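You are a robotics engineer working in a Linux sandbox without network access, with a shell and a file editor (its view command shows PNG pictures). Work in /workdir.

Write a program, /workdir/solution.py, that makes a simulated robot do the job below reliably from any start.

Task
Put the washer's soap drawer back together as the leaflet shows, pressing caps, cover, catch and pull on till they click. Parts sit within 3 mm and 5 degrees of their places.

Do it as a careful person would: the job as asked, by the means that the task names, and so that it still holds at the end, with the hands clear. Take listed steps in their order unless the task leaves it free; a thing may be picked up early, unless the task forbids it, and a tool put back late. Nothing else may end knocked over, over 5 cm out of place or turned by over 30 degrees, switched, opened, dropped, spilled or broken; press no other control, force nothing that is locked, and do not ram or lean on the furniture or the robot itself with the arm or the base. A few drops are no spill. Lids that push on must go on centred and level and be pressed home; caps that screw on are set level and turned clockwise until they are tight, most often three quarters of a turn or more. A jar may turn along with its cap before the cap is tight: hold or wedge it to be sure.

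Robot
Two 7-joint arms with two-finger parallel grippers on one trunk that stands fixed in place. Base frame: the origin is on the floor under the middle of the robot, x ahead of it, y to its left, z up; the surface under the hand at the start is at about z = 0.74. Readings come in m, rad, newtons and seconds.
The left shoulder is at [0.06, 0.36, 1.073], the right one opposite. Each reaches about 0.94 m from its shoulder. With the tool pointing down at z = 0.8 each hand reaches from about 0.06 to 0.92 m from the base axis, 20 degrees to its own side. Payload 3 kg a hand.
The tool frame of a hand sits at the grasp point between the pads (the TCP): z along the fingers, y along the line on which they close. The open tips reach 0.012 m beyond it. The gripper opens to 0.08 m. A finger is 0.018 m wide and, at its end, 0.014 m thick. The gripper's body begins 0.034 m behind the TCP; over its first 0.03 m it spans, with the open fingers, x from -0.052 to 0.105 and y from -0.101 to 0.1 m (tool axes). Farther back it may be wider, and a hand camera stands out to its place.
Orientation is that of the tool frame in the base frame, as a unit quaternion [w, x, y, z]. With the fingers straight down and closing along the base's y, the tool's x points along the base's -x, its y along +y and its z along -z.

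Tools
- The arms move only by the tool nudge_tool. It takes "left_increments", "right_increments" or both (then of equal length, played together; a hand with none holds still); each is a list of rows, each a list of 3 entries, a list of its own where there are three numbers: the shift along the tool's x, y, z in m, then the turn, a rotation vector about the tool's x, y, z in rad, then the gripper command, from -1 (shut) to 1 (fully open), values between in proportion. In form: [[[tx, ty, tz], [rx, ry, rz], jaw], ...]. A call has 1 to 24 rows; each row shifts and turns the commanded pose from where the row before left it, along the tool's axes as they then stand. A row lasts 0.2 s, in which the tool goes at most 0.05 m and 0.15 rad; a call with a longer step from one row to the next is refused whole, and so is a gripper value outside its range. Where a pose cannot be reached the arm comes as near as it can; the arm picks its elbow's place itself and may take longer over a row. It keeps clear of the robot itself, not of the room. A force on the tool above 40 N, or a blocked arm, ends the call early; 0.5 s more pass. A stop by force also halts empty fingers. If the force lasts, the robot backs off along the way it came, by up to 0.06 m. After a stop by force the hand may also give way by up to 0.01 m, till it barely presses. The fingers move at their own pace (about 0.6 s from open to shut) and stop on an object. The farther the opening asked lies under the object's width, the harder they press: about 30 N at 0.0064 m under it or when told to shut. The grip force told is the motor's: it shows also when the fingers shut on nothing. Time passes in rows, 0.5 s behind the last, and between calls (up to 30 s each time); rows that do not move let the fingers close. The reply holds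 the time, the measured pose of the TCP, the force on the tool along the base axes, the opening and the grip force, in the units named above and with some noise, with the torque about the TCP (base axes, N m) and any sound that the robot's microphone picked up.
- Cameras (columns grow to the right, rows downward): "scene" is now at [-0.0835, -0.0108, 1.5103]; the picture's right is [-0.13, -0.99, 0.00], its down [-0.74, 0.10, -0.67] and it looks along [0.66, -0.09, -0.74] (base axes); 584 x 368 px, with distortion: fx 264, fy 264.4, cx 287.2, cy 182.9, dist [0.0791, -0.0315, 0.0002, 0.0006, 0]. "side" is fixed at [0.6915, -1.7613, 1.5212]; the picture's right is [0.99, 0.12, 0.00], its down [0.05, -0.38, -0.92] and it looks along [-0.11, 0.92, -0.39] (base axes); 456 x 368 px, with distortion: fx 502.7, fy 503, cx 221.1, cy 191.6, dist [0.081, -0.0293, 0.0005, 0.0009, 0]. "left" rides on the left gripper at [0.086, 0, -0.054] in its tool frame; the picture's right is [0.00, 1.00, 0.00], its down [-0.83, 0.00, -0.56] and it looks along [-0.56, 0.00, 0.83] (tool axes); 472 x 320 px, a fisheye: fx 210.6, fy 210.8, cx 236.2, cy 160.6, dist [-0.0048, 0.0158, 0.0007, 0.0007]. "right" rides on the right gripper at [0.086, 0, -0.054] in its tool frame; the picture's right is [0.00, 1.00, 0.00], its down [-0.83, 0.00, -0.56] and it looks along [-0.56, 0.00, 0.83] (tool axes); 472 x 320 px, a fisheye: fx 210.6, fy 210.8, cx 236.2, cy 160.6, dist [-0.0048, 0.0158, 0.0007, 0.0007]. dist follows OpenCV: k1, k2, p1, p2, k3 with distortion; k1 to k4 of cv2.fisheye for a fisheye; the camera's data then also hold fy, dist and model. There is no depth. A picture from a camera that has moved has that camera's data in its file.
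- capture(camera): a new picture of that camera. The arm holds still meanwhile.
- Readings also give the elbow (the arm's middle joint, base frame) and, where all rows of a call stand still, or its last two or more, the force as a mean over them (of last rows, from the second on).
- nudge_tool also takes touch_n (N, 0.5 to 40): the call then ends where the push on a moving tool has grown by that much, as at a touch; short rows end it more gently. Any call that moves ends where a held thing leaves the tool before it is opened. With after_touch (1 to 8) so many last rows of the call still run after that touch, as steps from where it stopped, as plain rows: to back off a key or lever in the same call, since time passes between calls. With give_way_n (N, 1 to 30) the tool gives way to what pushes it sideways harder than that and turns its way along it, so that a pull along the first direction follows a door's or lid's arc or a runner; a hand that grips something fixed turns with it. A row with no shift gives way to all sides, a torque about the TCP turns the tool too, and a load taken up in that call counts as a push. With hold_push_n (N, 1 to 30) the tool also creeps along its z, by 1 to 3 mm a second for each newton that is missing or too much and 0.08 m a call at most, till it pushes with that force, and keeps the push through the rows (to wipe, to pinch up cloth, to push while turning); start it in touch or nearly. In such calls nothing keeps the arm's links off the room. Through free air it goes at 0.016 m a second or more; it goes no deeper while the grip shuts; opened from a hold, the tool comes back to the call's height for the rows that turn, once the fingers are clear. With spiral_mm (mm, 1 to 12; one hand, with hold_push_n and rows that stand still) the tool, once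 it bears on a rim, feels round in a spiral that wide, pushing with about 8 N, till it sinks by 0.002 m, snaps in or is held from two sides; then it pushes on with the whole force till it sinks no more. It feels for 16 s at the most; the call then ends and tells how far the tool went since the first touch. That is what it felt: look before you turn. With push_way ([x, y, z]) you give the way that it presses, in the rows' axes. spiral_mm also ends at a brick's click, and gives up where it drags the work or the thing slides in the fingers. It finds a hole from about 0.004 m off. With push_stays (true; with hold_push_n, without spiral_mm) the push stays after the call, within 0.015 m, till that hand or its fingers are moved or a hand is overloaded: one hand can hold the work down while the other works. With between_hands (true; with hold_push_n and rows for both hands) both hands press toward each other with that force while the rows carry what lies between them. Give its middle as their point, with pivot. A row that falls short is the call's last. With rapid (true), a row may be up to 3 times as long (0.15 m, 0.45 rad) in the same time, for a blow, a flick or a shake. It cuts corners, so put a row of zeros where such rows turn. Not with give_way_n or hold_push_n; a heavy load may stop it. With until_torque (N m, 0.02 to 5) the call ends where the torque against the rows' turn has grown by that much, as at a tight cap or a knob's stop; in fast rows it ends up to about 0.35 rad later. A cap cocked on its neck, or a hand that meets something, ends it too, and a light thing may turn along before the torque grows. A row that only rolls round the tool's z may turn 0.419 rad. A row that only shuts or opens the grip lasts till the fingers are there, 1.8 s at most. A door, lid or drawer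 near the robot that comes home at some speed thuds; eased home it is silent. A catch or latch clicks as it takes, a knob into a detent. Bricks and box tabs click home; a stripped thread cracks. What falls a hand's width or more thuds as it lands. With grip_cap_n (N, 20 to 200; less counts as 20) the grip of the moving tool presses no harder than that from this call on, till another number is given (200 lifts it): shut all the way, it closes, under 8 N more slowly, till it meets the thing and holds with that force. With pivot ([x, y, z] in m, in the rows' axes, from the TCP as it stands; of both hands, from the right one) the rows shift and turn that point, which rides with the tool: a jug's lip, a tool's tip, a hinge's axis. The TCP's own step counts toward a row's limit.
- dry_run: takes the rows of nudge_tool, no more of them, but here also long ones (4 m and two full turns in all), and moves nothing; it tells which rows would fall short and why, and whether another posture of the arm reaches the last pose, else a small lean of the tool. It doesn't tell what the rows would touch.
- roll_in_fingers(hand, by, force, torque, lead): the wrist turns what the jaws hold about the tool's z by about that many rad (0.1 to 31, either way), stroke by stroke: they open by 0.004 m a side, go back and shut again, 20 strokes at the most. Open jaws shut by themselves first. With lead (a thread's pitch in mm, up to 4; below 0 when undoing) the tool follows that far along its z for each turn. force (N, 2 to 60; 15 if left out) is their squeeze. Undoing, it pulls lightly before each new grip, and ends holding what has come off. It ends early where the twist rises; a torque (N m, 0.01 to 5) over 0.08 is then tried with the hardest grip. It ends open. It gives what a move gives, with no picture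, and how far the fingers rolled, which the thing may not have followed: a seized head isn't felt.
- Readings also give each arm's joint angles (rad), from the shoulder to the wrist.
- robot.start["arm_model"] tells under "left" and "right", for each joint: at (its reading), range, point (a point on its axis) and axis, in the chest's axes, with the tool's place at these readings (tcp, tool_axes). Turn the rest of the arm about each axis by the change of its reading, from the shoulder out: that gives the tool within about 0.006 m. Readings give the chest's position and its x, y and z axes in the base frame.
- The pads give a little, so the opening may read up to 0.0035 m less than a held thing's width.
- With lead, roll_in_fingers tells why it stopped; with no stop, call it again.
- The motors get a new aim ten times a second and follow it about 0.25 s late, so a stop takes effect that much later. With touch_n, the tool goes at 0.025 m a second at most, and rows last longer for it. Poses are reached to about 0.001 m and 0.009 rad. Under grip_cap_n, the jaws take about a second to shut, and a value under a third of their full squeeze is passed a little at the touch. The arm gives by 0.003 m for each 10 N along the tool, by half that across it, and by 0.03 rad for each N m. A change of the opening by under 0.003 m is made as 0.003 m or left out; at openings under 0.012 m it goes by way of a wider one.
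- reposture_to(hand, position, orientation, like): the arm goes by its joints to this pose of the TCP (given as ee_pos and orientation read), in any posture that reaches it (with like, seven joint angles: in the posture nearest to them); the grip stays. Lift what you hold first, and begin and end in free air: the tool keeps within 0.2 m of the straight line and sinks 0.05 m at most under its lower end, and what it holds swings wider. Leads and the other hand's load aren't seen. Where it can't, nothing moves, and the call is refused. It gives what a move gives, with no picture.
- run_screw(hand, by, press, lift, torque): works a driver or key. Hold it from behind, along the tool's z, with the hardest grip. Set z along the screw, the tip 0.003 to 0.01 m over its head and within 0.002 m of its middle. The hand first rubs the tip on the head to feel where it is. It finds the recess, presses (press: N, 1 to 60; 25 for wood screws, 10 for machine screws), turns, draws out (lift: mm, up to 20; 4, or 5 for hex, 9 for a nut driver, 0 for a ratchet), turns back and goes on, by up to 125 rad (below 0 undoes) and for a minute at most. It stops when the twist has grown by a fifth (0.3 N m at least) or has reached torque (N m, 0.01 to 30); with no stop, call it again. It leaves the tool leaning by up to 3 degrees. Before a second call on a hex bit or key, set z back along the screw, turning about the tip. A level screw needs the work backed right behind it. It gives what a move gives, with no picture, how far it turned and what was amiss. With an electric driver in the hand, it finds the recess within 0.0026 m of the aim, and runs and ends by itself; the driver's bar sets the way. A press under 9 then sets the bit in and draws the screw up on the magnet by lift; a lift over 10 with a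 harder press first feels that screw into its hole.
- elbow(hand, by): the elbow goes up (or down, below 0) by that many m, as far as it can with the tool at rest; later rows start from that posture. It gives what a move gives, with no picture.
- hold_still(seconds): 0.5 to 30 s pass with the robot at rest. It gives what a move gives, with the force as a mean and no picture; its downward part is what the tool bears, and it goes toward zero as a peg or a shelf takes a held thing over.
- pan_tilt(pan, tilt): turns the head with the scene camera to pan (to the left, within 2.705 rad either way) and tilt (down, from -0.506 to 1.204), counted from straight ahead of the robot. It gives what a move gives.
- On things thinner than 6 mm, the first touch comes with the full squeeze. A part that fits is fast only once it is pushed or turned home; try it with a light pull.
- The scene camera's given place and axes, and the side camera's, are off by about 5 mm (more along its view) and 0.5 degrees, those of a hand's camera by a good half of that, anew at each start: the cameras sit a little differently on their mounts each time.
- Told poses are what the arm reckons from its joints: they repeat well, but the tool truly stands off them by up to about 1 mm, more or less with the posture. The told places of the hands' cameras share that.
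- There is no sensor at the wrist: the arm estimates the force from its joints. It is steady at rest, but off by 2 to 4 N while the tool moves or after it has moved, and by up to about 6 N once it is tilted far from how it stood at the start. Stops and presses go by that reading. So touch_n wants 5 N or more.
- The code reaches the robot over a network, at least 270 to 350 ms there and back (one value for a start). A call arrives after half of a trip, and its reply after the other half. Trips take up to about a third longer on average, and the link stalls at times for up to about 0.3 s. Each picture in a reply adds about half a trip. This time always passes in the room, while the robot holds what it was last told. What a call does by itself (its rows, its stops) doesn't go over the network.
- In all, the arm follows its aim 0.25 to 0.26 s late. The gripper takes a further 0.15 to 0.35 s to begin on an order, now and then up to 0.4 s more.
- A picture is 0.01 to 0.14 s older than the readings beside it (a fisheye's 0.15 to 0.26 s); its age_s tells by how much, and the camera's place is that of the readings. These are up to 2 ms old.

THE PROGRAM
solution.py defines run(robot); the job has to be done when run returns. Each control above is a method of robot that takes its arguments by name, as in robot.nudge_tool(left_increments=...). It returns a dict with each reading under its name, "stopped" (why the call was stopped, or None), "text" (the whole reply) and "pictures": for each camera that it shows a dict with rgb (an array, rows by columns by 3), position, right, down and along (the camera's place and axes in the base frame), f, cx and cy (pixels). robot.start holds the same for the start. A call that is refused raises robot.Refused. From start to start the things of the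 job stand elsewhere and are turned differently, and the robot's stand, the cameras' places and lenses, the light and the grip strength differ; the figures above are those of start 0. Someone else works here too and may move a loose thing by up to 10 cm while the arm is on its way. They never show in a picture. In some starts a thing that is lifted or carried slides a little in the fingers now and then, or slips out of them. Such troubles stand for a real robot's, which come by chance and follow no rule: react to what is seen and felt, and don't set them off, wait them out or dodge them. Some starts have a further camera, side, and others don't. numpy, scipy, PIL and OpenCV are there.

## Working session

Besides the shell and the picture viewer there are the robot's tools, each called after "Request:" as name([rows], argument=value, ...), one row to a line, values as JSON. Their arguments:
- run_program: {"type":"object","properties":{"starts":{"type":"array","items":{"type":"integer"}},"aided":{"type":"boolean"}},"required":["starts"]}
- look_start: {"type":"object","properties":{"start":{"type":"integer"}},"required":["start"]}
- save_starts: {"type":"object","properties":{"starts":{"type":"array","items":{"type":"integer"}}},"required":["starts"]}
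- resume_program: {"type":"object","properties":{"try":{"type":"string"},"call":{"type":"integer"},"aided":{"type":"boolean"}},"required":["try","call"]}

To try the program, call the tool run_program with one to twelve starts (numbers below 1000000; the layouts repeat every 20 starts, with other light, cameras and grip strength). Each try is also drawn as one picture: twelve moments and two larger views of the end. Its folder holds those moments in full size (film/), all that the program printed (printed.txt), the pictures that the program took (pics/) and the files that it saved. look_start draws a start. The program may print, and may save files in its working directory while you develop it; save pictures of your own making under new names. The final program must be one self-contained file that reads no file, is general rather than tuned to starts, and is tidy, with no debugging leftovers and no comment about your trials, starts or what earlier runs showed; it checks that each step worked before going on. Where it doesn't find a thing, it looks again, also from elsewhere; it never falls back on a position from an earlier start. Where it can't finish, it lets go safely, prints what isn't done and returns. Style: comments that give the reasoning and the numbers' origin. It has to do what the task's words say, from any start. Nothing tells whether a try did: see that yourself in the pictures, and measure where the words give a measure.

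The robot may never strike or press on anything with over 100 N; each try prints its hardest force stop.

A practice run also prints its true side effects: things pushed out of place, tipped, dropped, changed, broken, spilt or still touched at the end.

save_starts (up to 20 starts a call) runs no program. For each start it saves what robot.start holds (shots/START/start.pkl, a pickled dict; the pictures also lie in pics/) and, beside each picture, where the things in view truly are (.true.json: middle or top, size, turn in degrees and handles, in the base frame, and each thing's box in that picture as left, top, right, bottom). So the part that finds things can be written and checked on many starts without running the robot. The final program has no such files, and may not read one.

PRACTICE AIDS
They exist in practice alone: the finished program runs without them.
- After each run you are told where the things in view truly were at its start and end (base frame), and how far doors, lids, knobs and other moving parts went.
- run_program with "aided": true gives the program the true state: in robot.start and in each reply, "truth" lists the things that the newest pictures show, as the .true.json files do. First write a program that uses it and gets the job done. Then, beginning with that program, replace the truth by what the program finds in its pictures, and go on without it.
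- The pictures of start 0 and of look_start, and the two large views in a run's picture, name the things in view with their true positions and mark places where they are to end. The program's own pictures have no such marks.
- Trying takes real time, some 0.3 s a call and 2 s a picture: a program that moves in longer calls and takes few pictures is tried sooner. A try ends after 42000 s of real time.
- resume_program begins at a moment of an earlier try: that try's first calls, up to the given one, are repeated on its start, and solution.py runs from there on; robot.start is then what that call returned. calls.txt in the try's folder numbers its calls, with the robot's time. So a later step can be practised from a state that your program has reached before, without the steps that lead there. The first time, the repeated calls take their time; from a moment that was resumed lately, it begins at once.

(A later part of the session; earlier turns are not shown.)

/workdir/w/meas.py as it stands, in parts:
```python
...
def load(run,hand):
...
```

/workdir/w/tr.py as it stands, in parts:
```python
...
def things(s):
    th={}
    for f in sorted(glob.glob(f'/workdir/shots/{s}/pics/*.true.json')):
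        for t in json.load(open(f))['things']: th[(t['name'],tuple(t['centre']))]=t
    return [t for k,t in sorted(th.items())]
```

```bash
cd /workdir; cat src/a_geo.py src/b_shape.py src/c_parts.py src/d_fit.py
```

```text
import cv2
import numpy as np
from scipy import ndimage
from scipy.spatial.transform import Rotation

MM = 0.001
DEG = np.pi / 180
HANDS = ("left", "right")


# ----------------------------------------------------------------------------
# Poses are 4 x 4 matrices.
# ----------------------------------------------------------------------------

def pose(position=(0, 0, 0), rotation=None):
    T = np.eye(4)
    T[:3, 3] = position
    if rotation is not None:
        T[:3, :3] = rotation
    return T


def shift(x=0.0, y=0.0, z=0.0):
    return pose((x, y, z))


def turn(x=0.0, y=0.0, z=0.0):
    """The pose that turns by this rotation vector."""
    return pose(rotation=cv2.Rodrigues(np.array([x, y, z], float))[0])


def rotvec(T):
    return Rotation.from_matrix(T[:3, :3]).as_rotvec()


def inv(T):
    return pose(-T[:3, :3].T @ T[:3, 3], T[:3, :3].T)


def apply(T, points):
    return np.asarray(points) @ T[:3, :3].T + T[:3, 3]


def nudged(T, step):
    """T after a small step (shift, rotation vector) along its own axes."""
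    return T @ shift(*step[:3]) @ turn(*step[3:])


def step_between(A, B):
    """The step for which nudged(A, step) is B."""
    D = inv(A) @ B
    return np.r_[D[:3, 3], rotvec(D)]


def apart(A, B):
    """Distance and angle between two poses."""
    step = step_between(A, B)
    return np.linalg.norm(step[:3]), np.linalg.norm(step[3:])


def wrap(angle):
    return (angle + np.pi) % (2 * np.pi) - np.pi


def unit(v):
    return v / (np.linalg.norm(v, axis=-1, keepdims=True) + 1e-12)


# ----------------------------------------------------------------------------
# Shapes: unions of convex prisms, given in mm.
# ----------------------------------------------------------------------------

class Prism:
    """A convex outline drawn out from lo to hi along the x (0) or z (2) axis."""

    def __init__(self, outline, lo, hi, axis=2, drawn=True):
        order = [2, 0, 1] if axis == 0 else [0, 1, 2]
        outline = np.asarray(outline, float) * MM
        count = len(outline)
        self.low = np.c_[outline, np.full(count, lo * MM)][:, order]
        self.high = np.c_[outline, np.full(count, hi * MM)][:, order]
        self.axis = np.eye(3)[axis]
        self.sides = unit(np.cross(np.roll(self.low, -1, 0) - self.low, self.axis))
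        self.normals = np.vstack([self.sides, self.axis, -self.axis])
        self.offsets = np.r_[np.sum(self.sides * self.low, 1), hi * MM, -lo * MM]
        self.drawn = drawn          # False: it hides and collides, but shows no clear edges

    def edges(self):
        """Each edge as its two ends and the normals of its two faces."""
        for i, side in enumerate(self.sides):
            j = (i + 1) % len(self.sides)
            yield self.high[i], self.high[j], self.axis, side
            yield self.low[i], self.low[j], -self.axis, side
            yield self.low[j], self.high[j], side, self.sides[j]


def rounded(u0, u1, v0, v1, radius):
    """Outline of a rectangle with rounded corners, counter-clockwise."""
    if radius == 0:
        return [(u1, v1), (u0, v1), (u0, v0), (u1, v0)]
    centres = rounded(u0 + radius, u1 - radius, v0 + radius, v1 - radius, 0)
    return [(u + radius * np.cos(a), v + radius * np.sin(a))
            for k, (u, v) in enumerate(centres) for a in (k + np.arange(4) / 3) * np.pi / 2]


def box(x0, x1, y0, y1, z0, z1, radius=0, drawn=True):
    return Prism(rounded(min(x0, x1), max(x0, x1), min(y0, y1), max(y0, y1), radius),
                 z0, z1, drawn=drawn)


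def plate(half_thick, half_wide, z0, z1, radius):
    """A plate across the x axis."""
    return Prism(rounded(-half_wide, half_wide, z0, z1, radius), -half_thick, half_thick, axis=0)


def cylinder(x, y, radius, z0, z1, drawn=True):
    a = np.arange(24) * np.pi / 12
    return Prism(np.c_[x + radius * np.cos(a), y + radius * np.sin(a)], z0, z1, drawn=drawn)


def tub(half_long, half_wide, wall, height):
    """An open box."""
    a, b = half_long, half_wide
    return [box(-a, a, -b, b, 0, wall), box(-a, a, b - wall, b, 0, height),
            box(-a, a, -b, wall - b, 0, height), box(a - wall, a, -b, b, 0, height),
            box(-a, wall - a, -b, b, 0, height)]


class Shape:
    """Prisms with points along the convex edges of their union, for fitting to pictures."""

    def __init__(self, prisms, tone="white"):
        self.prisms, self.tone = prisms, tone
        self.normals = np.vstack([p.normals for p in prisms])
        self.offsets = np.concatenate([p.offsets for p in prisms])
        self.starts = np.cumsum([0] + [len(p.offsets) for p in prisms[:-1]])
        self.corners = np.vstack([np.vstack([p.low, p.high]) for p in prisms])
        self.lo, self.hi = self.corners.min(0), self.corners.max(0)
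        self.middle = (self.lo + self.hi) / 2
        spacing = np.clip(np.max(self.hi - self.lo) / 80, 0.7 * MM, 2 * MM)
        rows = []
        for number, (a, b, n1, n2) in enumerate(e for p in prisms if p.drawn for e in p.edges()):
            count = max(1, round(np.linalg.norm(b - a) / spacing))
            along = (np.arange(count)[:, None] + 0.5) / count
            rows.append(np.c_[a + along * (b - a),
                              np.tile(np.r_[unit(b - a), n1, n2, number], (count, 1))])
        rows = np.vstack(rows) if rows else np.zeros((0, 13))
        # An edge of one prism is an edge of the union only if both its faces end there.
        P, n1, n2, e = rows[:, :3], rows[:, 6:9], rows[:, 9:12], 0.15 * MM
        square = np.sum(n1 * n2, 1) < 0.5
        buried = self.distance(P + e * (n1 + n2)) < 0
        for probe in (n1 - n2, n2 - n1):
            buried |= square & (self.distance(P + e * probe) < 0)
        rows = rows[~buried]
        self.points, self.tangents = rows[:, :3], rows[:, 3:6]
        self.face1, self.face2, self.edge = rows[:, 6:9], rows[:, 9:12], rows[:, 12].astype(int)

    def distance(self, points):
        """How far points lie outside (below 0: inside); too little off corners, never too much."""
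        if len(points) == 0:
            return np.zeros(0)
        heights = points @ self.normals.T - self.offsets
        return np.maximum.reduceat(heights, self.starts, axis=1).min(1)

    def crossing(self, eye, points):
        """Where the sight lines enter and leave each prism (0 at the eye, 1 at the point)."""
        slope = (points - eye) @ self.normals.T
        slope[np.abs(slope) < 1e-12] = 1e-12
        t = (self.offsets - self.normals @ eye) / slope
        enter = np.maximum.reduceat(np.where(slope < 0, t, 0), self.starts, axis=1)
        leave = np.minimum.reduceat(np.where(slope > 0, t, np.inf), self.starts, axis=1)
        return np.where(enter < leave, enter, np.inf)

    def first_hit(self, eye, points):
        return self.crossing(eye, points).min(1) if len(points) else np.zeros(0)


def ribs(x, y, along, depth, z0, z1):
    """A pair of guide ribs that stand out by depth along the x (0) or y (1) axis from (x, y)."""
    gap, thick = 2.3, 2
    if along == 0:
        return [box(x, x + depth, y + s * gap, y + s * (gap + thick), z0, z1) for s in (-1, 1)]
    return [box(x + s * gap, x + s * (gap + thick), y, y + depth, z0, z1) for s in (-1, 1)]


SHAPES = {
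    "body": Shape(tub(120, 62.5, 2.5, 52)
                  + ribs(117.5, 0, 0, -6, 0, 46) + ribs(-117.5, 0, 0, 6, 0, 46)
                  + ribs(31, 60, 1, -6, 0, 46) + ribs(-31, -60, 1, 6, 0, 46)
                  + [cylinder(75, 30, 6.5, 0, 14), cylinder(75, 30, 5, 0, 34),
                     box(-104, -86, -37, -23, 0, 30), box(-101, -89, -34, -26, 0, 39),
                     box(120, 125, -14, 14, 0, 47), box(125, 129, -20, 20, 0, 47)]),
    "divider": Shape([box(-116, 116, -1.5, 1.5, 0, 46)]
                     + ribs(31, 1.5, 1, 6, 0, 44) + ribs(-31, -1.5, 1, -6, 0, 44), "grey"),
    "green": Shape([plate(2, 28, 0, 51, 3)], "green"),
    "gate": Shape([plate(2, 28, 0, 44, 2), plate(2, 13, 20, 60, 6)], "orange"),
    "insert": Shape(tub(66, 28, 2.5, 42) + [box(20.5, 23.5, -27, 27, 0, 38),
                                            cylinder(-25, 0, 5, 0, 30)], "blue"),
    "cover": Shape([box(-66, 66, -27.5, 27.5, 7, 9.5, 3), box(-22, 22, -3.5, 3.5, 8, 26, 1),
                    box(-63, 63, -25, 25, 0, 8, drawn=False)], "blue"),
    "catch": Shape([box(-15, 15, -10, 10, 12, 21.5, 4), box(-13, 13, -9, 9, 0, 13, 2)], "red"),
    "cap": Shape([cylinder(0, 0, 9, 0, 27)], "purple"),
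    "panel": Shape([box(-10, 10, -75, 75, 0, 71, 2), box(10, 28, -50, 50, 4, 22),
                    cylinder(19, 35, 3, 20, 31), cylinder(19, -35, 3, 20, 31)]),
    "pull": Shape([box(-8.5, 8.5, -52, 52, 0, 20, 4)], "silver"),
    "rack": Shape([box(-110, 110, -55, 55, 0, 6)], "orange"),
}


# ----------------------------------------------------------------------------
# Pictures, and fitting shapes to their edges.
# ----------------------------------------------------------------------------

BRIGHT = np.array([0.3, 0.5, 0.2])
# Mixes of red, green and blue that are 0 on anything grey or white and high on a part's colour.
TONES = {"green": (-0.6, 1.0, -0.4), "orange": (1.0, 0.0, -1.0), "blue": (-1.0, 0.3, 0.7),
         "red": (1.0, -0.6, -0.4), "purple": (0.4, -1.0, 0.6)}


class Picture:
    """One picture of a hand's fisheye camera."""

    def __init__(self, shot, hand, tool, opening, mounts):
        self.hand, self.tool, self.opening, self.mounts = hand, tool, opening, mounts
        axes = np.array([shot["right"], shot["down"], shot["along"]], float).T
        self.told = pose(shot["position"], Rotation.from_matrix(axes).as_matrix())
        self.focal = np.array([shot["f"], shot.get("fy", shot["f"])])
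        self.centre = np.array([shot["cx"], shot["cy"]])
        self.dist = np.asarray(shot["dist"], float)
        self.rgb = np.asarray(shot["rgb"], np.float32)
        self.size = np.array(self.rgb.shape[1::-1])
        # The table fills most of a picture and is grey: it gives the colour cast and exposure.
        inner = self.rgb[:self.size[1] * 2 // 3:3, self.size[0] // 5:-self.size[0] // 5:3]
        inner = inner.reshape(-1, 3) + 1
        cast = np.median(inner / (inner @ BRIGHT)[:, None], axis=0)
        self.image = (self.rgb / cast).astype(np.float32)
        self.smooth = {}

    @property
    def camera(self):
        """Where the camera truly is: the told place and the error found for its mount."""
        return self.told @ self.mounts[self.hand]

    def pixels(self, points):
        """Pixels of points given in the camera's own axes."""
        r = np.hypot(points[..., 0], points[..., 1]) + 1e-12
        angle = np.arctan2(r, points[..., 2])
        bent = angle * np.polyval(np.r_[self.dist[::-1], 1], angle * angle)
        return self.centre + self.focal * points[..., :2] * (bent / r)[..., None]

    def project(self, points):
        return self.pixels(apply(inv(self.camera), points))

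    def rays(self, pixels):
        flat = (np.asarray(pixels, float) - self.centre) / self.focal
        bent = np.linalg.norm(flat, axis=-1) + 1e-12
        angle = bent
        for _ in range(6):
            angle = bent / np.polyval(np.r_[self.dist[::-1], 1], angle * angle)
        own = np.concatenate([flat * (np.sin(angle) / bent)[..., None], np.cos(angle)[..., None]], -1)
        return own @ self.camera[:3, :3].T

    def inside(self, pixels, margin=3):
        """Within the frame and within the lens's circle, which spans the picture's width."""
        return (np.all((pixels > margin) & (pixels < self.size - 1 - margin), -1)
                & (np.linalg.norm(pixels - self.centre, axis=-1) < self.size[0] / 2 - 4 - margin))

    def sample(self, pixels, blur=0.5):
        if blur not in self.smooth:
            self.smooth[blur] = cv2.GaussianBlur(self.image, (0, 0), blur)
        flat = np.ascontiguousarray(pixels, np.float32).reshape(len(pixels), -1, 2)
        values = cv2.remap(self.smooth[blur], flat, None, cv2.INTER_CUBIC, borderMode=cv2.BORDER_REPLICATE)
        return values.reshape(pixels.shape[:-1] + (3,))


class Outline:
    """The edges of a shape at a pose that a picture should show, with what to expect at each.

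    Light comes from above, so a top face is brighter than what adjoins it. A coloured part has
    more of its colour than what lies behind it, and a white part is brighter than the table.
    """

    def __init__(self, shape, T, picture, others=(), pitch=1.5):
        eye = apply(inv(T), picture.camera[:3, 3])
        sight = unit(eye - shape.points)
        f1, f2 = np.sum(shape.face1 * sight, 1), np.sum(shape.face2 * sight, 1)
        up = T[2, :3]
        rim = (f1 > 0) != (f2 > 0)
        first = np.where(rim, f1 > 0, shape.face1 @ up > shape.face2 @ up)[:, None]
        face, other = np.where(first, shape.face1, shape.face2), np.where(first, shape.face2, shape.face1)
        square = np.sum(face * other, 1) < 0.5
        top = (face @ up > 0.7) & square
        keep = np.flatnonzero(rim | (top & (f1 > 0) & (f2 > 0)))
        pixels = picture.project(apply(T, shape.points[keep]))
        keep, pixels = keep[picture.inside(pixels)], pixels[picture.inside(pixels)]
        cells = np.c_[np.floor(pixels / pitch), shape.edge[keep]] @ [1, 1e3, 1e6]
        keep = keep[np.sort(np.unique(cells, return_index=True)[1])]

        points, sight = shape.points[keep], sight[keep]
        across = unit(np.cross(shape.tangents[keep], sight))
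        outward = np.where(rim[keep, None], face[keep] + other[keep], other[keep])
        across *= np.sign(np.sum(across * outward, 1))[:, None]
        seen = shape.first_hit(eye, points + 0.05 * MM * (face[keep] + other[keep])) > 0.999
        behind = shape.first_hit(eye, points + 0.4 * MM * across) < np.inf
        world = apply(T, points + 0.4 * MM * across)
        light_behind = np.zeros(len(keep), bool)
        for blocker, B in others:
            hit = blocker.first_hit(apply(inv(B), picture.camera[:3, 3]), apply(inv(B), world))
            seen &= hit > 0.995
            light_behind |= hit < np.inf
        free, top = rim[keep] & ~behind, top[keep]

        mix = np.zeros((len(keep), 3))
        mix[top] = BRIGHT
        either = np.zeros(len(keep), bool)
        if shape.tone in TONES:
            mix[free] = TONES[shape.tone]
        elif shape.tone == "white":
            mix[free] = BRIGHT
            either = free & light_behind & ~top
        else:
            mix[free] = BRIGHT
            either = free & (light_behind | ~top)
        use = seen & mix.any(1)
        self.picture, self.index = picture, keep[use]
        self.points, self.across, self.mix = points[use], across[use], mix[use]
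        self.either, self.free, self.top = either[use], free[use], top[use]
        self.tangents, self.edge = shape.tangents[self.index], shape.edge[self.index]

    def __len__(self):
        return len(self.index)

    def in_picture(self, T):
        """The pixels of the edge points and the unit normals there, pointing outward."""
        to_camera = inv(self.picture.camera) @ T
        at, ahead, out = (self.picture.pixels(apply(to_camera, self.points + 0.1 * MM * d))
                          for d in (0, self.tangents, self.across))
        normal = unit((ahead - at)[:, ::-1] * [1, -1])
        return at, normal * np.sign(np.sum(normal * (out - at), 1))[:, None]

    def measure(self, T, reach):
        """Finds the nearest fitting edge within reach pixels: (pixels, normals, contrast)."""
        at, normal = self.in_picture(T)
        offsets = np.arange(-reach - 1, reach + 1.01, 0.5)
        colours = self.picture.sample(at[:, None] + offsets[:, None] * normal[:, None])
        profile = np.einsum("nkc,nc->nk", colours, self.mix)
        # Neighbours on one straight edge are averaged against the grain.
        joined = (self.edge[1:] == self.edge[:-1]) & (np.linalg.norm(np.diff(at, axis=0), axis=1) < 6)
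        for _ in range(2):
            flow = np.diff(profile, axis=0) * joined[:, None] / 3
            profile[:-1] += flow
            profile[1:] -= flow
        drop = profile[:, :-2] - profile[:, 2:]
        drop[self.either] = np.abs(drop[self.either])
        before, here, after = drop[:, :-2], drop[:, 1:-1], drop[:, 2:]
        offsets = offsets[2:-2]
        merit = np.where((here >= before) & (here > after), np.sqrt(np.maximum(here, 0)), 0)
        best = np.argmax(merit * np.exp(-0.5 * (offsets / (0.7 * reach)) ** 2), 1)
        row = np.arange(len(at))
        a, b, c = before[row, best], here[row, best], after[row, best]
        offset = offsets[best] + 0.25 * (a - c) / np.minimum(a - 2 * b + c, -1e-6)
        found = merit[row, best] > 0
        return at + np.where(found, offset, 0)[:, None] * normal, normal, np.where(found, b, 0)


def edge_rows(outline, T, targets, normals):
    """Misses in pixels, and how they change with a step of the shape and of the camera."""
    picture = outline.picture
    to_camera = inv(picture.camera) @ T
    points = apply(to_camera, outline.points)
    at = picture.pixels(points)
    slope = np.stack([np.sum((picture.pixels(points + 1e-5 * d) - at) * normals, 1) / 1e-5
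                      for d in np.eye(3)], 1)
    own = slope @ to_camera[:3, :3]
    return (np.sum((targets - at) * normals, 1), np.c_[own, np.cross(outline.points, own)],
            -np.c_[slope, np.cross(points, slope)])


def edge_weights(miss, contrast, reach):
    """Faint edges count less, and far-off ones (something else's) not at all."""
    near = np.clip(1 - (miss / max(1.5, reach)) ** 2, 0, 1) ** 2
    return near * np.clip((contrast - 1.5) / 8, 0, 1)
```

```bash
cd /workdir; for f in lib meas meas2 ov sub base0 tr; do echo "#### $f"; cat w/$f.py; done; echo; cat solution.py | tail -40
```

```text
#### lib
import glob,sys,pickle,json
for _f in sorted(glob.glob('/workdir/src/[a-z]_*.py')):
    exec(compile(open(_f).read(),_f,'exec'))
from PIL import Image, ImageDraw
np.set_printoptions(precision=2,suppress=True,linewidth=200)
NAMES={'white dispenser body':'body','long grey divider':'divider','short green divider':'green','orange liquid gate':'gate','light blue softener insert':'insert','white front panel':'panel','purple siphon cap':'cap','light blue softener cover':'cover','red release catch':'catch','silver drawer pull':'pull','wooden drying rack':'rack','leaflet':'leaflet'}
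def true_pose(t):
    n=NAMES[t['name']]; R=turn(z=t['yaw']*DEG)
    if n=='cap' and t['tilt']>45: R=R@turn(y=-np.pi/2)
    return shift(*t['centre'])@R@shift(*-SHAPES[n].middle)
def sheet(ims,labels,out,cols):
    h=max(i.shape[0] for i in ims);w=max(i.shape[1] for i in ims); rows=(len(ims)+cols-1)//cols
    W=Image.new('RGB',(w*cols,h*rows))
    for k,(i,l) in enumerate(zip(ims,labels)):
        I=Image.fromarray(i); ImageDraw.Draw(I).text((3,3),l,fill=(255,255,0)); W.paste(I,((k%cols)*w,(k//cols)*h))
    W.save(out)
def zoom(pic,centre,half,size,marks=()):
    """crop round a pixel; marks: list of (pixels,colour)"""
    s=size/(2*half); M=np.array([[s,0,size/2-centre[0]*s],[0,s,size/2-centre[1]*s]])
    im=cv2.warpAffine(np.clip(pic.rgb,0,255).astype(np.uint8),M,(size,size),flags=cv2.INTER_CUBIC)
    for px,col in marks:
        for u in np.asarray(px)@M[:,:2].T+M[:,2]:
            if 0<=u[0]<size-1 and 0<=u[1]<size-1: cv2.circle(im,(int(u[0]*16),int(u[1]*16)),12,col,-1,cv2.LINE_AA,4)
    return im
def all_edges(shape,T,pic):
    eye=apply(inv(T),pic.camera[:3,3]); s=unit(eye-shape.points)
    f1,f2=np.sum(shape.face1*s,1),np.sum(shape.face2*s,1)
    k=((f1>0)!=(f2>0))|((f1>0)&(np.sum(shape.face1*shape.face2,1)<0.5))
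    k&=shape.first_hit(eye,shape.points+5e-5*(shape.face1+shape.face2))>0.999
    return pic.project(apply(T,shape.points[k]))
#### meas
exec(open('/workdir/w/lib.py').read())
def load(run,hand):
    log=pickle.load(open(run+'/log.pkl','rb')); mounts={hand:np.eye(4)}
    pics=[]
    truth={}
    for r in log:
        if hand in r['pictures']:
            p=Picture(r['pictures'][hand],hand,None,0.08,mounts); p.tag=r['tag']; pics.append(p)
        for t in r['truth']: truth.setdefault((NAMES.get(t['name'],t['name']),tuple(t['centre'])),t)
    return pics,truth,mounts
CAMT=pose([0.086,0,-0.054],np.array([[0,1,0],[-0.8268,0,-0.5625],[-0.5625,0,0.8268]]).T)
FING=Shape([box(-12,12,s*38,s*70,-40,14,drawn=False) for s in (-1,1)]+[box(-22,22,-101,101,-100,-34,drawn=False)])
def joint(items,mounts,hand,reaches=(8,8,5,5,3,3,2,2,2),cam=True,percam=0.0,verbose=True):
    """items: list of [shape,T,pics,free dofs]"""
    for reach in reaches:
        n=6+6*len(items); H=np.zeros((n,n)); g=np.zeros(n); out=[]
        for k,it in enumerate(items):
            shape,T,pics,sig=it
            for p in pics:
                o=Outline(shape,T,p,[(FING,p.told@inv(CAMT))])
                if not len(o): continue
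                tg,nm,ct=o.measure(T,reach); m,Jo,Jc=edge_rows(o,T,tg,nm); w=edge_weights(m,ct,reach)
                J=np.zeros((len(m),n)); J[:,:6]=Jc*cam; J[:,6+6*k:12+6*k]=Jo
                H+=J.T@(J*w[:,None]); g+=J.T@(w*m); out.append((k,p,o,m,w,Jo,Jc))
            H[6+6*k:12+6*k,6+6*k:12+6*k]+=np.diag(1/np.array(sig)**2)
        H[:6,:6]+=np.eye(6)*1e2
        d=np.linalg.solve(H,g)
        mounts[hand]=nudged(mounts[hand],d[:6])
        for k,it in enumerate(items): it[1]=nudged(it[1],d[6+6*k:12+6*k])
    return out
FLAT=[1,1,1e-7,1e-7,1e-7,1]
def report(items,out,k,minw=15):
    shape=items[k][0]; acc={}
    for kk,p,o,m,w,Jo,Jc in out:
        if kk!=k: continue
        for e in np.unique(o.edge):
            i=o.edge==e; a=acc.setdefault(e,[np.zeros((3,3)),np.zeros(3),0])
            J=Jo[i,:3]*MM; a[0]+=J.T@(J*w[i,None]); a[1]+=J.T@(w[i]*m[i]); a[2]+=w[i].sum()
    for e,(H,g,W) in sorted(acc.items()):
        if W<minw: continue
        i=shape.edge==e; P=shape.points[i]/MM
        C=np.linalg.inv(H+np.eye(3)*1.0)
        print(e,'from',P[0].round(1),'to',P[-1].round(1),'off',C@g,'sd',np.sqrt(np.diag(C)).round(1),int(W))
if __name__=='__main__':
    pics,truth,mounts=load('runs/005_start12','right')
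    body=[t for (n,c),t in truth.items() if n=='body'][0]
    T=true_pose(body); T[2,3]=0.74
    items=[[SHAPES['body'],T,[p for p in pics if p.tag.startswith('body')],FLAT]]
    out=joint(items,mounts,'right')
    print('mount',step_between(np.eye(4),mounts['right'])*[1e3,1e3,1e3,57.3,57.3,57.3]); print('body',step_between(T,items[0][1])*[1e3,1e3,1e3,57.3,57.3,57.3])
    for k,p,o,m,w,Jo,Jc in out:
        d=np.linalg.solve(Jo.T@(Jo*w[:,None])+np.diag([0,0,0,1e12,1e12,0]),Jo.T@(w*m))
        print(p.tag,len(o),w.mean().round(2),np.sqrt((w*m*m).sum()/w.sum()).round(2),d*[1e3,1e3,1e3,57.3,57.3,57.3])
    report(items,out,0)
    pickle.dump((mounts,items[0][1]),open('w/cal12.pkl','wb'))
#### meas2
exec(open('/workdir/w/meas.py').read().split("if __name__")[0])
S=[1e3,1e3,1e3,57.3,57.3,57.3]
pics,truth,mounts=load('runs/005_start12','right')
mounts['right']=pickle.load(open('w/cal12.pkl','rb'))[0]['right']
tags={'body':'body','insert':'insert','cover':'cover','catch':'catch','pull':'pull','panel':'panel','divider':'long grey'}
items=[];names=[]
for n,tag in tags.items():
    t=[t for (m,c),t in truth.items() if m==n][0]; T=true_pose(t); T[2,3]=0.74
    items.append([SHAPES[n],T,[p for p in pics if tag in p.tag],FLAT]); names.append(n)
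T0=[it[1].copy() for it in items]
out=joint(items,mounts,'right',cam=False)
for k,n in enumerate(names):
    print(n,(items[k][1]-T0[k])[:3,3]*1e3,step_between(T0[k],items[k][1])*S)
    if n in sys.argv[1:]: report(items,out,k,8)
pickle.dump({n:items[k][1] for k,n in enumerate(names)},open('w/poses12.pkl','wb'))
#### ov
exec(open('/workdir/w/meas.py').read().split("if __name__")[0])
pics,truth,mounts=load('runs/005_start12','right')
mounts['right']=pickle.load(open('w/cal12.pkl','rb'))[0]['right']
poses=pickle.load(open('w/poses12.pkl','rb'))
def tile(n,i,c,half_mm,size=460):
    p=pics[i];T=poses[n]; c=apply(T,np.array(c)*MM); d=np.linalg.norm(c-p.camera[:3,3])
    # upright pinhole view
    z=unit(c-p.camera[:3,3]); x=unit(-p.camera[:3,0]-z*(-p.camera[:3,0]@z)); y=np.cross(z,x)
    g=(np.arange(size)-size/2+.5)*2*half_mm*MM/size
    P=c+g[None,:,None]*x+g[:,None,None]*y
    uv=p.project(P).astype(np.float32)
    im=cv2.remap(p.rgb,uv,None,cv2.INTER_CUBIC)
    lo,hi=np.percentile(im,[0.5,99.8]); im=np.clip((im-lo)/(hi-lo)*255,0,255).astype(np.uint8)
    r=p.rays(all_edges(SHAPES[n],T,p)); Q=p.camera[:3,3]+r*(d/(r@z))[:,None]-c
    for u in np.c_[Q@x,Q@y]*size/(2*half_mm*MM)+size/2-.5:
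        if abs(u).max()<2000: cv2.circle(im,(int(u[0]*16),int(u[1]*16)),14,(255,0,255),-1,cv2.LINE_AA,4)
    return im,f'{n} {i} +-{half_mm}mm'
if __name__=='__main__':
    L=[tile(*a) for a in eval(sys.argv[1])]
    sheet([a for a,b in L],[b for a,b in L],'w/m.png',4)
#### sub
exec(open('/workdir/w/ov.py').read().split("if __name__")[0])
def subfit(name,make,b,sel,T=None,PICS=None,fix=(),occl=None,tone=None,reaches=(4,3,3,2,2,2,2),label=''):
    """b: x0,x1,y0,y1,z0,z1"""
    b=np.array(b,float); T=poses[name] if T is None else T
    P=[p for p in (PICS or pics) if sel in p.tag]
    for reach in reaches:
        sh=Shape([make(b)],'grey'); H=np.eye(6)*0.3; g=np.zeros(6)
        for f in fix: H[f,f]=1e9
        for p in P:
            o=Outline(sh,T,p,[(FING,p.told@inv(CAMT))]+([(occl,T)] if occl else []))
            if len(o)<3: continue
            o.mix[:]=BRIGHT; o.either=~o.top|o.free
            tg,nm,ct=o.measure(T,reach); m,Jo,Jc=edge_rows(o,T,tg,nm); w=edge_weights(m,ct,reach)
            s=(o.points/MM-b[0::2])/(b[1::2]-b[0::2])
            J=np.stack([Jo[:,:3]*MM*(1-s),Jo[:,:3]*MM*s],-1).reshape(-1,6)
            H+=J.T@(J*w[:,None]); g+=J.T@(w*m)
        b+=np.linalg.solve(H,g)
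    print(name,label,b.round(2),'centre',((b[0::2]+b[1::2])/2)[:2].round(2),'size',(b[1::2]-b[0::2]).round(2),'sd',(0.5*np.sqrt(np.diag(np.linalg.inv(H)))).round(2))
    return b
B=lambda b:box(*b)
def C(b):
    a=np.arange(24)*np.pi/12
    return Prism(np.c_[(b[0]+b[1])/2+(b[1]-b[0])/2*np.cos(a),(b[2]+b[3])/2+(b[3]-b[2])/2*np.sin(a)],b[4],b[5])
if __name__=='__main__':
    W=Shape(tub(120,62.5,2.5,52))
    subfit('body',C,[70,80,25.7,35.7,14,34.5],'body',fix=(4,),occl=W,label='tube')
    subfit('body',C,[68,82,24,38,2.5,14],'body',occl=Shape(tub(120,62.5,2.5,52)+[cylinder(75,30.7,5,0,34)]),label='tube base')
    subfit('body',B,[-102,-84,-38,-24,2.5,34],'body',occl=Shape(tub(120,62.5,2.5,52)+[box(-100,-86,-36,-26,0,42)]),label='post')
    subfit('body',B,[-100,-86,-36,-26,34,42],'body',fix=(4,),occl=W,label='tongue')
    subfit('body',B,[124,129,-22,22,2,49.5],'body',occl=W,label='rail')
    subfit('body',B,[119,125,-12,12,2,49.5],'body',fix=(0,1,4),occl=Shape(tub(120,62.5,2.5,52)+[box(124,129,-22,22,2,49.5)]),label='neck')
    for s in (-1,1):
        subfit('body',B,[111.5,117.5,*sorted([s*2.3,s*5.3]),2.5,46],'body',fix=(1,4),occl=W,label='front rib')
        subfit('body',B,[-117.5,-111.5,*sorted([s*2.3,s*5.3]),2.5,46],'body',fix=(0,4),occl=W,label='rear rib')
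        subfit('body',B,[*sorted([31+s*2.3,31+s*5.3]),54,60,2.5,46],'body',fix=(3,4),occl=W,label='green rib')
        subfit('body',B,[*sorted([-31+s*2.3,-31+s*5.3]),-60,-54,2.5,46],'body',fix=(2,4),occl=W,label='gate rib')
#### base0
import numpy as np, pickle, time
from scipy.spatial.transform import Rotation as Rot
np.set_printoptions(precision=4,suppress=True,linewidth=200)
def quat2R(q): return Rot.from_quat([q[1],q[2],q[3],q[0]]).as_matrix()
def R2quat(R):
    q=Rot.from_matrix(R).as_quat(); return [float(q[3]),float(q[0]),float(q[1]),float(q[2])]
DOWN=np.diag([-1.,1,-1])
def Rz(a): return Rot.from_rotvec([0,0,a]).as_matrix()
def Ry(a): return Rot.from_rotvec([0,a,0]).as_matrix()
def Rx(a): return Rot.from_rotvec([a,0,0]).as_matrix()
def logR(R): return Rot.from_matrix(R).as_rotvec()
def expR(v): return Rot.from_rotvec(v).as_matrix()
CAMP=np.array([0.086,0,-0.054])
class Bot:
    def __init__(s,robot):
        s.r=robot; s.st=robot.start; s.jaw={'left':1,'right':1}; s.log=[]
    def pose(s,h): return np.array(s.st[h+'_ee_pos']),quat2R(s.st[h+'_orientation'])
    def nudge(s,h,rows,**kw):
        s.st=s.r.nudge_tool(**{h+'_increments':rows},**kw); return s.st
    def rows(s,h,p,R,step=0.045):
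        p0,R0=s.pose(h)
        rv=logR(R0.T@R); d=np.array(p)-p0
        n=int(max(1,np.ceil(np.linalg.norm(d)/step),np.ceil(np.linalg.norm(rv)/0.14)))
        rows=[];Rc=R0
        for i in range(n):
            rows.append([[float(x) for x in Rc.T@d/n],[float(x) for x in rv/n],s.jaw[h]])
            Rc=Rc@expR(rv/n)
        return rows
    def goto(s,h,p,R,tol=0.003,**kw):
        for it in range(3):
            p0,R0=s.pose(h)
            if np.linalg.norm(p-p0)<tol and np.linalg.norm(logR(R0.T@R))<0.03: return True
            s.nudge(h,s.rows(h,p,R)[:24],**kw)
            if s.st['stopped']: print('STOP',s.st['stopped']); return False
        p0,R0=s.pose(h)
        ok=np.linalg.norm(p-p0)<tol*2
        if not ok: print('short',p0-p,s.st['text'][-300:])
        return ok
    def cap(s,c,tag=''):
        r=s.r.capture(camera=c); r['tag']=tag
        s.log.append(r)
        return r
    def save(s): pickle.dump(s.log,open('log.pkl','wb'))
def view_pose(target,az,el,dist):
    """camera looks along azimuth az, down by el, at target"""
    look=np.array([np.cos(el)*np.cos(az),np.cos(el)*np.sin(az),-np.sin(el)])
    R=Rz(az)@Ry(el-np.radians(56))@DOWN
    return np.array(target)-look*dist-R@CAMP,R
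#### tr
import json,glob,pickle
def things(s):
    th={}
    for f in sorted(glob.glob(f'/workdir/shots/{s}/pics/*.true.json')):
        for t in json.load(open(f))['things']: th[(t['name'],tuple(t['centre']))]=t
    return [t for k,t in sorted(th.items())]

        rows=[];Rc=R0
        for i in range(n):
            rows.append([[float(x) for x in Rc.T@d/n],[float(x) for x in rv/n],s.jaw[h]])
            Rc=Rc@expR(rv/n)
        return rows
    def goto(s,h,p,R,tol=0.003,**kw):
        for it in range(3):
            p0,R0=s.pose(h)
            if np.linalg.norm(p-p0)<tol and np.linalg.norm(logR(R0.T@R))<0.03: return True
            s.nudge(h,s.rows(h,p,R)[:24],**kw)
            if s.st['stopped']: print('STOP',s.st['stopped']); return False
        p0,R0=s.pose(h)
        ok=np.linalg.norm(p-p0)<tol*2
        if not ok: print('short',p0-p,s.st['text'][-300:])
        return ok
    def cap(s,c,tag=''):
        r=s.r.capture(camera=c); r['tag']=tag
        s.log.append(r)
        return r
    def save(s): pickle.dump(s.log,open('log.pkl','wb'))
def view_pose(target,az,el,dist):
    """camera looks along azimuth az, down by el, at target"""
    look=np.array([np.cos(el)*np.cos(az),np.cos(el)*np.sin(az),-np.sin(el)])
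    R=Rz(az)@Ry(el-np.radians(56))@DOWN
    return np.array(target)-look*dist-R@CAMP,R
def run(robot):
    b=Bot(robot)
    D=np.radians
    b.goto('left',np.array([0.45,0.45,1.05]),DOWN)
    b.goto('right',np.array([0.5,-0.4,1.05]),DOWN)
    T=np.array([0.52,0.08,0.95])
    b.goto('left',T,DOWN)
    for yaw,jaw,d in ((0,1,0.26),(-90,1,0.22),(-90,-1,0.22),(0,-1,0.26),(90,-1,0.26),(90,-0.5,0.26)):
        b.goto('right',*view_pose(T+[0,0,0.03],D(90),D(3),0.33),tol=0.01)
        b.jaw['left']=jaw
        b.goto('left',T,Rz(D(yaw))@DOWN); b.nudge('left',[[[0,0,0],[0,0,0],jaw]]*2)
        b.goto('right',*view_pose(T+[0,0,0.03],D(90),D(3),d),tol=0.01)
        b.cap('right',f'hand {yaw} {jaw}'); b.cap('left',f'own {yaw} {jaw}')
        print(b.st['left_opening'])
    b.save()
```

View /workdir/start0/pics/000_scene.png

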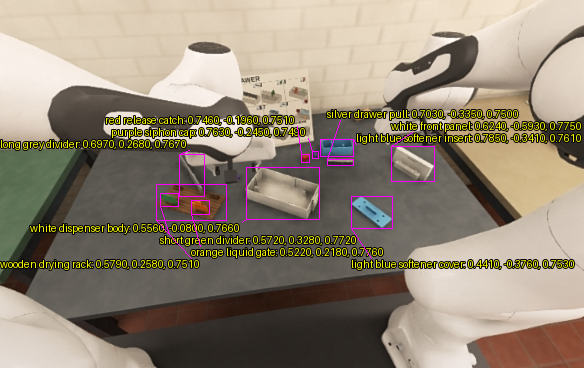

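View /workdir/w/leaf.png

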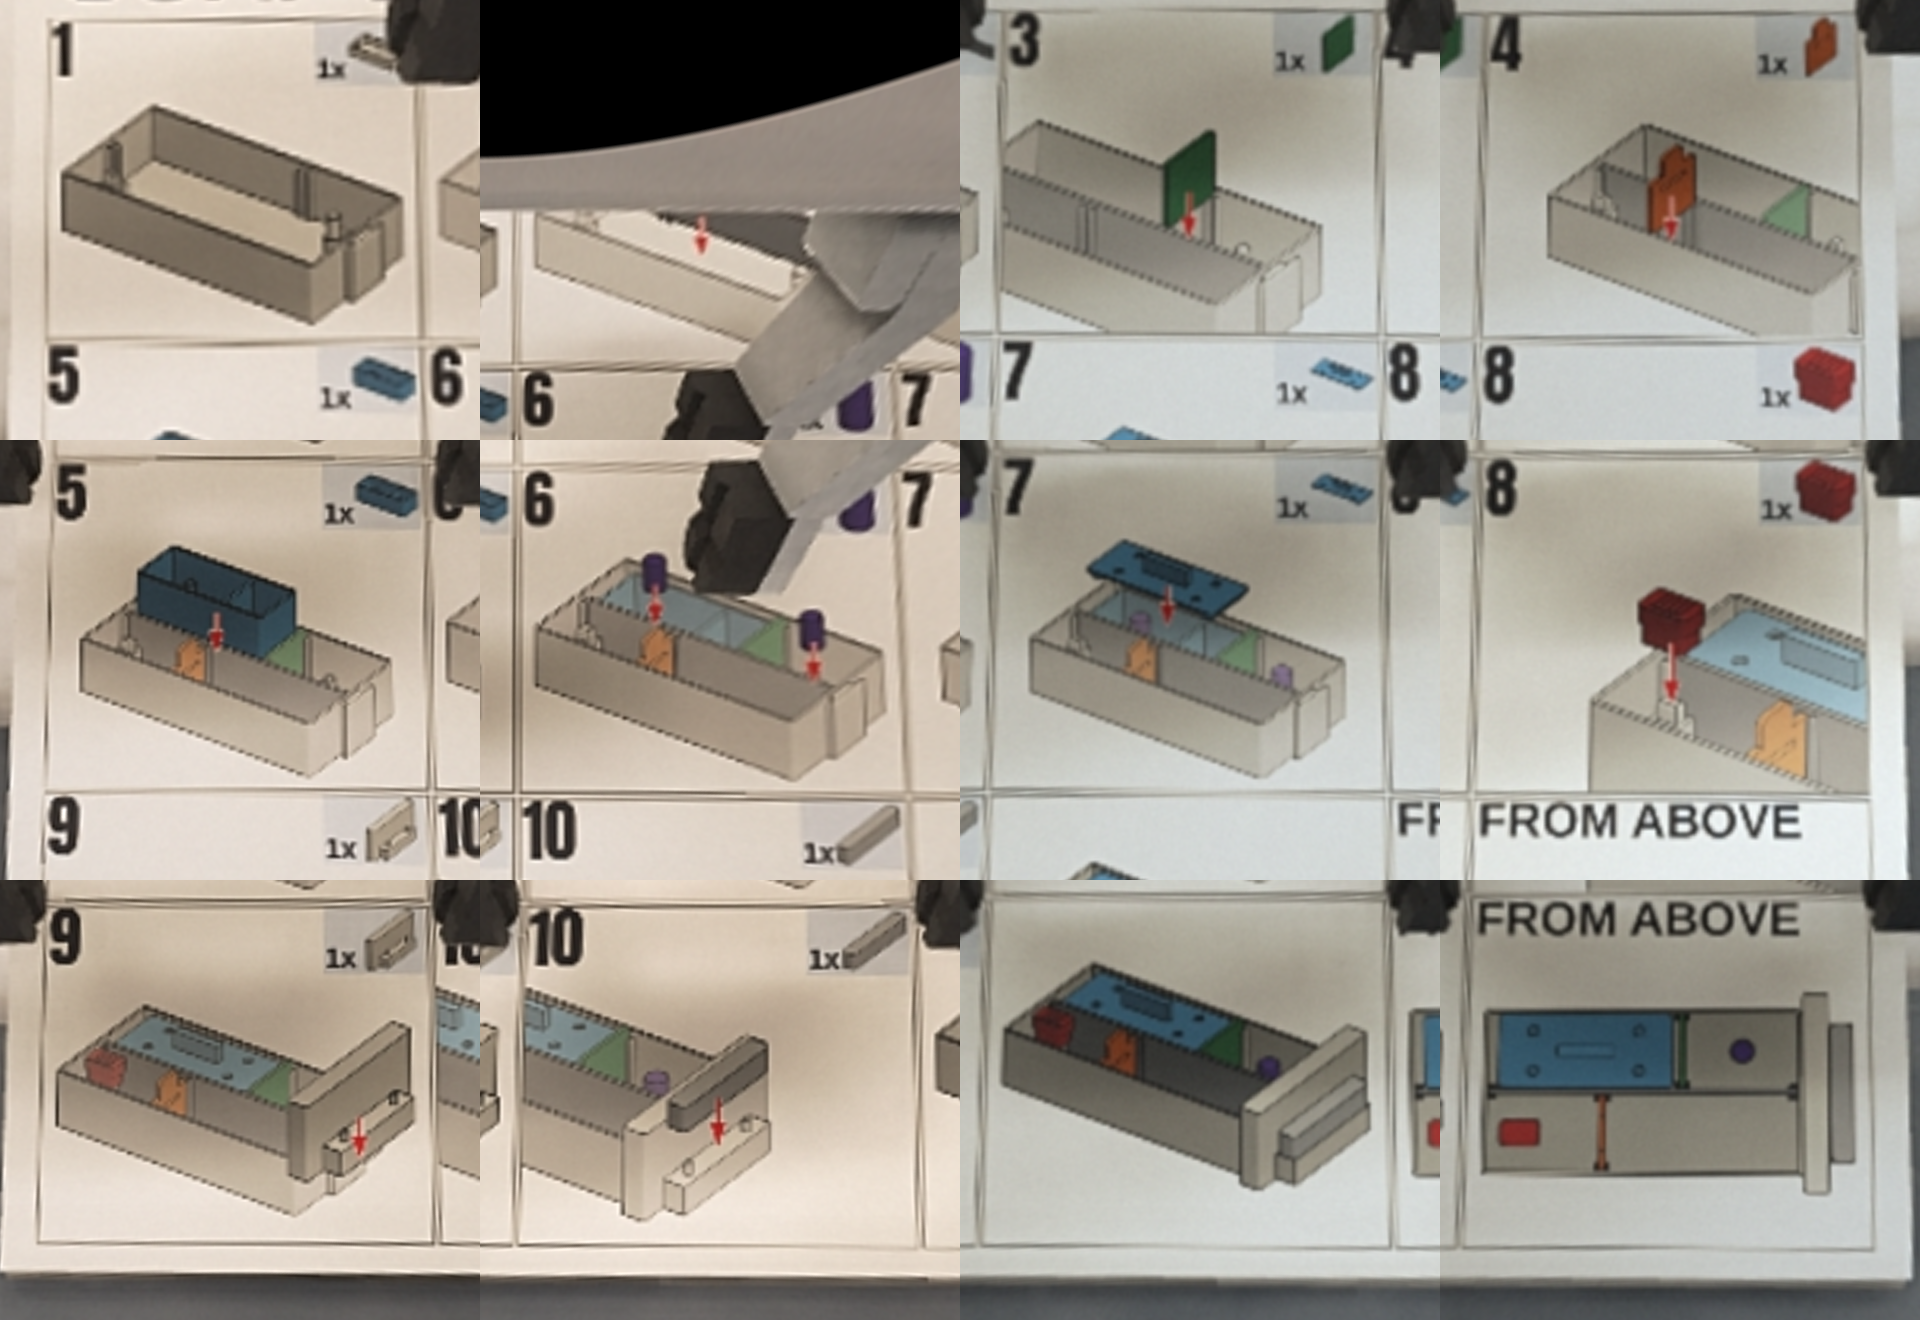

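```bash
cd /workdir; sed -i 's/split("if __name__")/split("\\nif __name__")/' w/sub.py w/ov.py w/meas2.py; time python3 w/sub.py
```

```text
body tube [70.16 79.92 26.   36.13 14.   34.35] centre [75.04 31.07] size [ 9.76 10.13 20.35] sd [0.04 0.04 0.04 0.04 0.   0.04]
body tube base [67.92 82.58 23.37 38.68  3.75 15.73] centre [75.25 31.03] size [14.66 15.31 11.98] sd [0.04 0.05 0.05 0.04 0.08 0.06]
body post [-101.19  -83.32  -38.01  -24.18    3.69   35.77] centre [-92.26 -31.09] size [17.87 13.83 32.08] sd [0.04 0.03 0.03 0.03 0.08 0.05]
body tongue [-98.54 -86.33 -35.53 -26.79  34.    44.27] centre [-92.43 -31.16] size [12.21  8.74 10.27] sd [0.05 0.04 0.04 0.04 0.   0.04]
body rail [124.88 129.26 -22.21  22.05   2.6   51.17] centre [127.07  -0.08] size [ 4.37 44.26 48.57] sd [0.03 0.03 0.04 0.05 0.14 0.03]
body neck [119.   125.   -12.14  11.94   2.    49.78] centre [122.   -0.1] size [ 6.   24.08 47.78] sd [0.   0.   0.09 0.08 0.   0.04]
body front rib [110.6  117.5   -3.13  -2.7    2.5   46.6 ] centre [114.05  -2.92] size [ 6.9   0.43 44.1 ] sd [0.04 0.   0.04 0.04 0.   0.08]
body rear rib [-117.5  -111.44   -4.49   -2.28    2.5    46.68] centre [-114.47   -3.38] size [ 6.06  2.21 44.18] sd [0.   0.04 0.05 0.04 0.   0.07]
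body green rib [26.76 27.13 54.04 60.    2.5  45.75] centre [26.95 57.02] size [ 0.37  5.96 43.25] sd [0.04 0.04 0.05 0.   0.   0.09]
body gate rib [-35.33 -33.1  -60.   -53.99   2.5   46.94] centre [-34.22 -56.99] size [ 2.23  6.01 44.44] sd [0.04 0.04 0.   0.04 0.   0.08]
body front rib [111.47 117.5    2.06   5.62   2.5   46.22] centre [114.49   3.84] size [ 6.03  3.56 43.72] sd [0.04 0.   0.04 0.04 0.   0.07]
body rear rib [-117.5  -110.35    2.59    2.9     2.5    46.72] centre [-113.93    2.75] size [ 7.15  0.31 44.22] sd [0.   0.04 0.04 0.04 0.   0.07]
body green rib [32.54 35.04 54.13 60.    2.5  46.53] centre [33.79 57.06] size [ 2.49  5.87 44.03] sd [0.03 0.04 0.04 0.   0.   0.07]
body gate rib [-27.44 -26.16 -60.   -54.29   2.5   46.74] centre [-26.8  -57.15] size [ 1.28  5.71 44.24] sd [0.04 0.04 0.   0.04 0.   0.08]
real	0m1.965s
user	0m1.942s
sys	0m0.244s
```

```bash
cd /workdir; python3 - <<'E'
exec(open('w/tr.py').read())
for t in things(0): print(t)
import pickle
d=pickle.load(open('shots/0/start.pkl','rb'))
print([k for k in d])
print(d['arm_model'])
print(d['text'])
E
```

```text
{'name': 'light blue softener cover', 'centre': [0.441, -0.376, 0.753], 'size': [0.132, 0.055, 0.026], 'yaw': 33.0, 'tilt': 0, 'foot_top_z': [0.74, 0.766], 'box': [175, 239, 219, 257]}
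{'name': 'light blue softener insert', 'centre': [0.785, -0.341, 0.761], 'size': [0.132, 0.056, 0.042], 'yaw': 85.0, 'tilt': 0, 'foot_top_z': [0.74, 0.782], 'box': [297, 229, 318, 262]}
{'name': 'long grey divider', 'centre': [0.697, 0.268, 0.767], 'size': [0.232, 0.015, 0.046], 'yaw': -153.0, 'tilt': 3, 'foot_top_z': [0.74, 0.793], 'box': [256, 166, 307, 182]}
{'name': 'orange liquid gate', 'centre': [0.522, 0.218, 0.776], 'size': [0.004, 0.056, 0.06], 'yaw': -25.0, 'tilt': 1, 'foot_top_z': [0.745, 0.806], 'box': [236, 167, 244, 183]}
{'name': 'purple siphon cap', 'centre': [0.677, 0.095, 0.749], 'size': [0.018, 0.018, 0.027], 'yaw': -158.0, 'tilt': 90, 'foot_top_z': [0.74, 0.758], 'box': [272, 191, 280, 196]}
{'name': 'purple siphon cap', 'centre': [0.763, -0.245, 0.749], 'size': [0.018, 0.018, 0.027], 'yaw': 9.0, 'tilt': 90, 'foot_top_z': [0.74, 0.758], 'box': [295, 231, 300, 237]}
{'name': 'red release catch', 'centre': [0.746, -0.196, 0.751], 'size': [0.03, 0.02, 0.022], 'yaw': -72.0, 'tilt': 0, 'foot_top_z': [0.74, 0.762], 'box': [291, 221, 298, 231]}
{'name': 'short green divider', 'centre': [0.572, 0.328, 0.772], 'size': [0.004, 0.056, 0.051], 'yaw': -25.0, 'tilt': 0, 'foot_top_z': [0.746, 0.797], 'box': [250, 160, 257, 174]}
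{'name': 'silver drawer pull', 'centre': [0.703, -0.335, 0.75], 'size': [0.017, 0.104, 0.02], 'yaw': 169.0, 'tilt': 0, 'foot_top_z': [0.74, 0.76], 'box': [275, 235, 287, 257]}
{'name': 'white dispenser body', 'centre': [0.556, -0.08, 0.766], 'size': [0.249, 0.125, 0.052], 'yaw': -121.0, 'tilt': 0, 'foot_top_z': [0.74, 0.792], 'box': [209, 186, 275, 228]}
{'name': 'white front panel', 'centre': [0.624, -0.593, 0.775], 'size': [0.038, 0.15, 0.071], 'yaw': 121.0, 'tilt': 0, 'foot_top_z': [0.74, 0.811], 'box': [225, 264, 279, 303]}
{'name': 'wooden drying rack', 'centre': [0.579, 0.258, 0.751], 'size': [0.22, 0.11, 0.022], 'yaw': -115.0, 'tilt': 0, 'foot_top_z': [0.74, 0.762], 'box': [230, 169, 270, 187]}
['stopped', 'text', 'time', 'left_ee_pos', 'left_orientation', 'left_ft_force', 'left_moment', 'left_opening', 'left_grasp_force', 'left_joint angles', 'left_elbow', 'right_ee_pos', 'right_orientation', 'right_ft_force', 'right_moment', 'right_opening', 'right_grasp_force', 'right_joint angles', 'right_elbow', 'chest position', 'chest axes', 'head pan, tilt', 'pictures', 'arm_model']
{'left': {'at': [0.61575, -0.23562, 0.10088, 2.38656, 0.0281, 0.98943, 0.69848], 'range': [[-2.86234, 2.86234], [-1.72788, 1.72788], [-2.86234, 2.86234], [0.10472, 3.03687], [-2.86234, 2.86234], [-0.57596, 3.12414], [-3.64774, 2.07694]], 'point': [[0.06, 0.36, 0.0], [0.06, 0.36, 0.0], [-0.0002, 0.4026, 0.3073], [0.0601, 0.3497, 0.3264], [0.3391, 0.1125, 0.1845], [0.3391, 0.1125, 0.1845], [0.4066, 0.0558, 0.0776]], 'axis': [[0.0, 0.0, -1.0], [0.5776, 0.8163, 0.0], [0.1905, -0.1348, -0.9724], [0.6546, 0.7556, 0.0235], [-0.6401, 0.5375, 0.549], [0.643, 0.7659, 0.0], [-0.0002, 0.0002, 1.0]], 'slides': [False, False, False, False, False, False, False], 'tcp': [0.4066, 0.0558, -0.0224], 'tool_axes':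 [[-1.0, 0.0, -0.0002], [0.0, 1.0, -0.0002], [0.0002, -0.0002, -1.0]]}, 'right': {'at': [-0.18884, -0.17418, 0.00332, 2.44974, 0.00087, 0.86656, -0.1864], 'range': [[-2.86234, 2.86234], [-1.72788, 1.72788], [-2.86234, 2.86234], [0.10472, 3.03687], [-2.86234, 2.86234], [-0.57596, 3.12414], [-3.64774, 2.07694]], 'point': [[0.06, -0.36, 0.0], [0.06, -0.36, 0.0], [0.0062, -0.3497, 0.3112], [0.0861, -0.3647, 0.3255], [0.4261, -0.4286, 0.1396], [0.4261, -0.4286, 0.1396], [0.5125, -0.4449, 0.0325]], 'axis': [[0.0, 0.0, 1.0], [0.1877, 0.9822, 0.0], [-0.1702, 0.0325, 0.9849], [0.1845, 0.9828, -0.0006], [0.7486, -0.1409, -0.6479], [0.185, 0.9827, 0.0], [-0.0006, 0.0001, -1.0]], 'slides': [False, False, False, False, False, False, False], 'tcp': [0.5124, -0.4449, -0.0675], 'tool_axes': [[-1.0, -0.0004, 0.0006], [-0.0004, 1.0, 0.0001], [-0.0006, 0.0001, -1.0]]}}
time: 0.0
left_ee_pos: [0.4067, 0.0558, 1.0506]
left_orientation: [0.0, 0.0, 1.0, 0.0]
left_ft_force: [0.0, 0.0, 0.0]
left_moment: [0.0, 0.0, 0.0]
left_opening: 0.08
left_grasp_force: 0.0
left_joint angles: [0.616, -0.236, 0.101, 2.386, 0.028, 0.99, 0.698]
left_elbow: [0.0601, 0.3499, 1.399]
right_ee_pos: [0.5124, -0.4447, 1.0056]
right_orientation: [0.0, 0.0, 1.0, 0.0]
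right_ft_force: [0.0, 0.0, 0.0]
right_moment: [0.0, 0.0, 0.0]
right_opening: 0.08
right_grasp_force: 0.0
right_joint angles: [-0.188, -0.175, 0.003, 2.45, 0.0, 0.867, -0.187]
right_elbow: [0.086, -0.365, 1.399]
chest position: [0.0001, 0.0, 1.0728]
chest axes: [[1.0, 0.0004, 0.0], [-0.0004, 1.0, 0.0], [0.0, 0.0, 1.0]]
head pan, tilt: [-0.133, 0.836]
```

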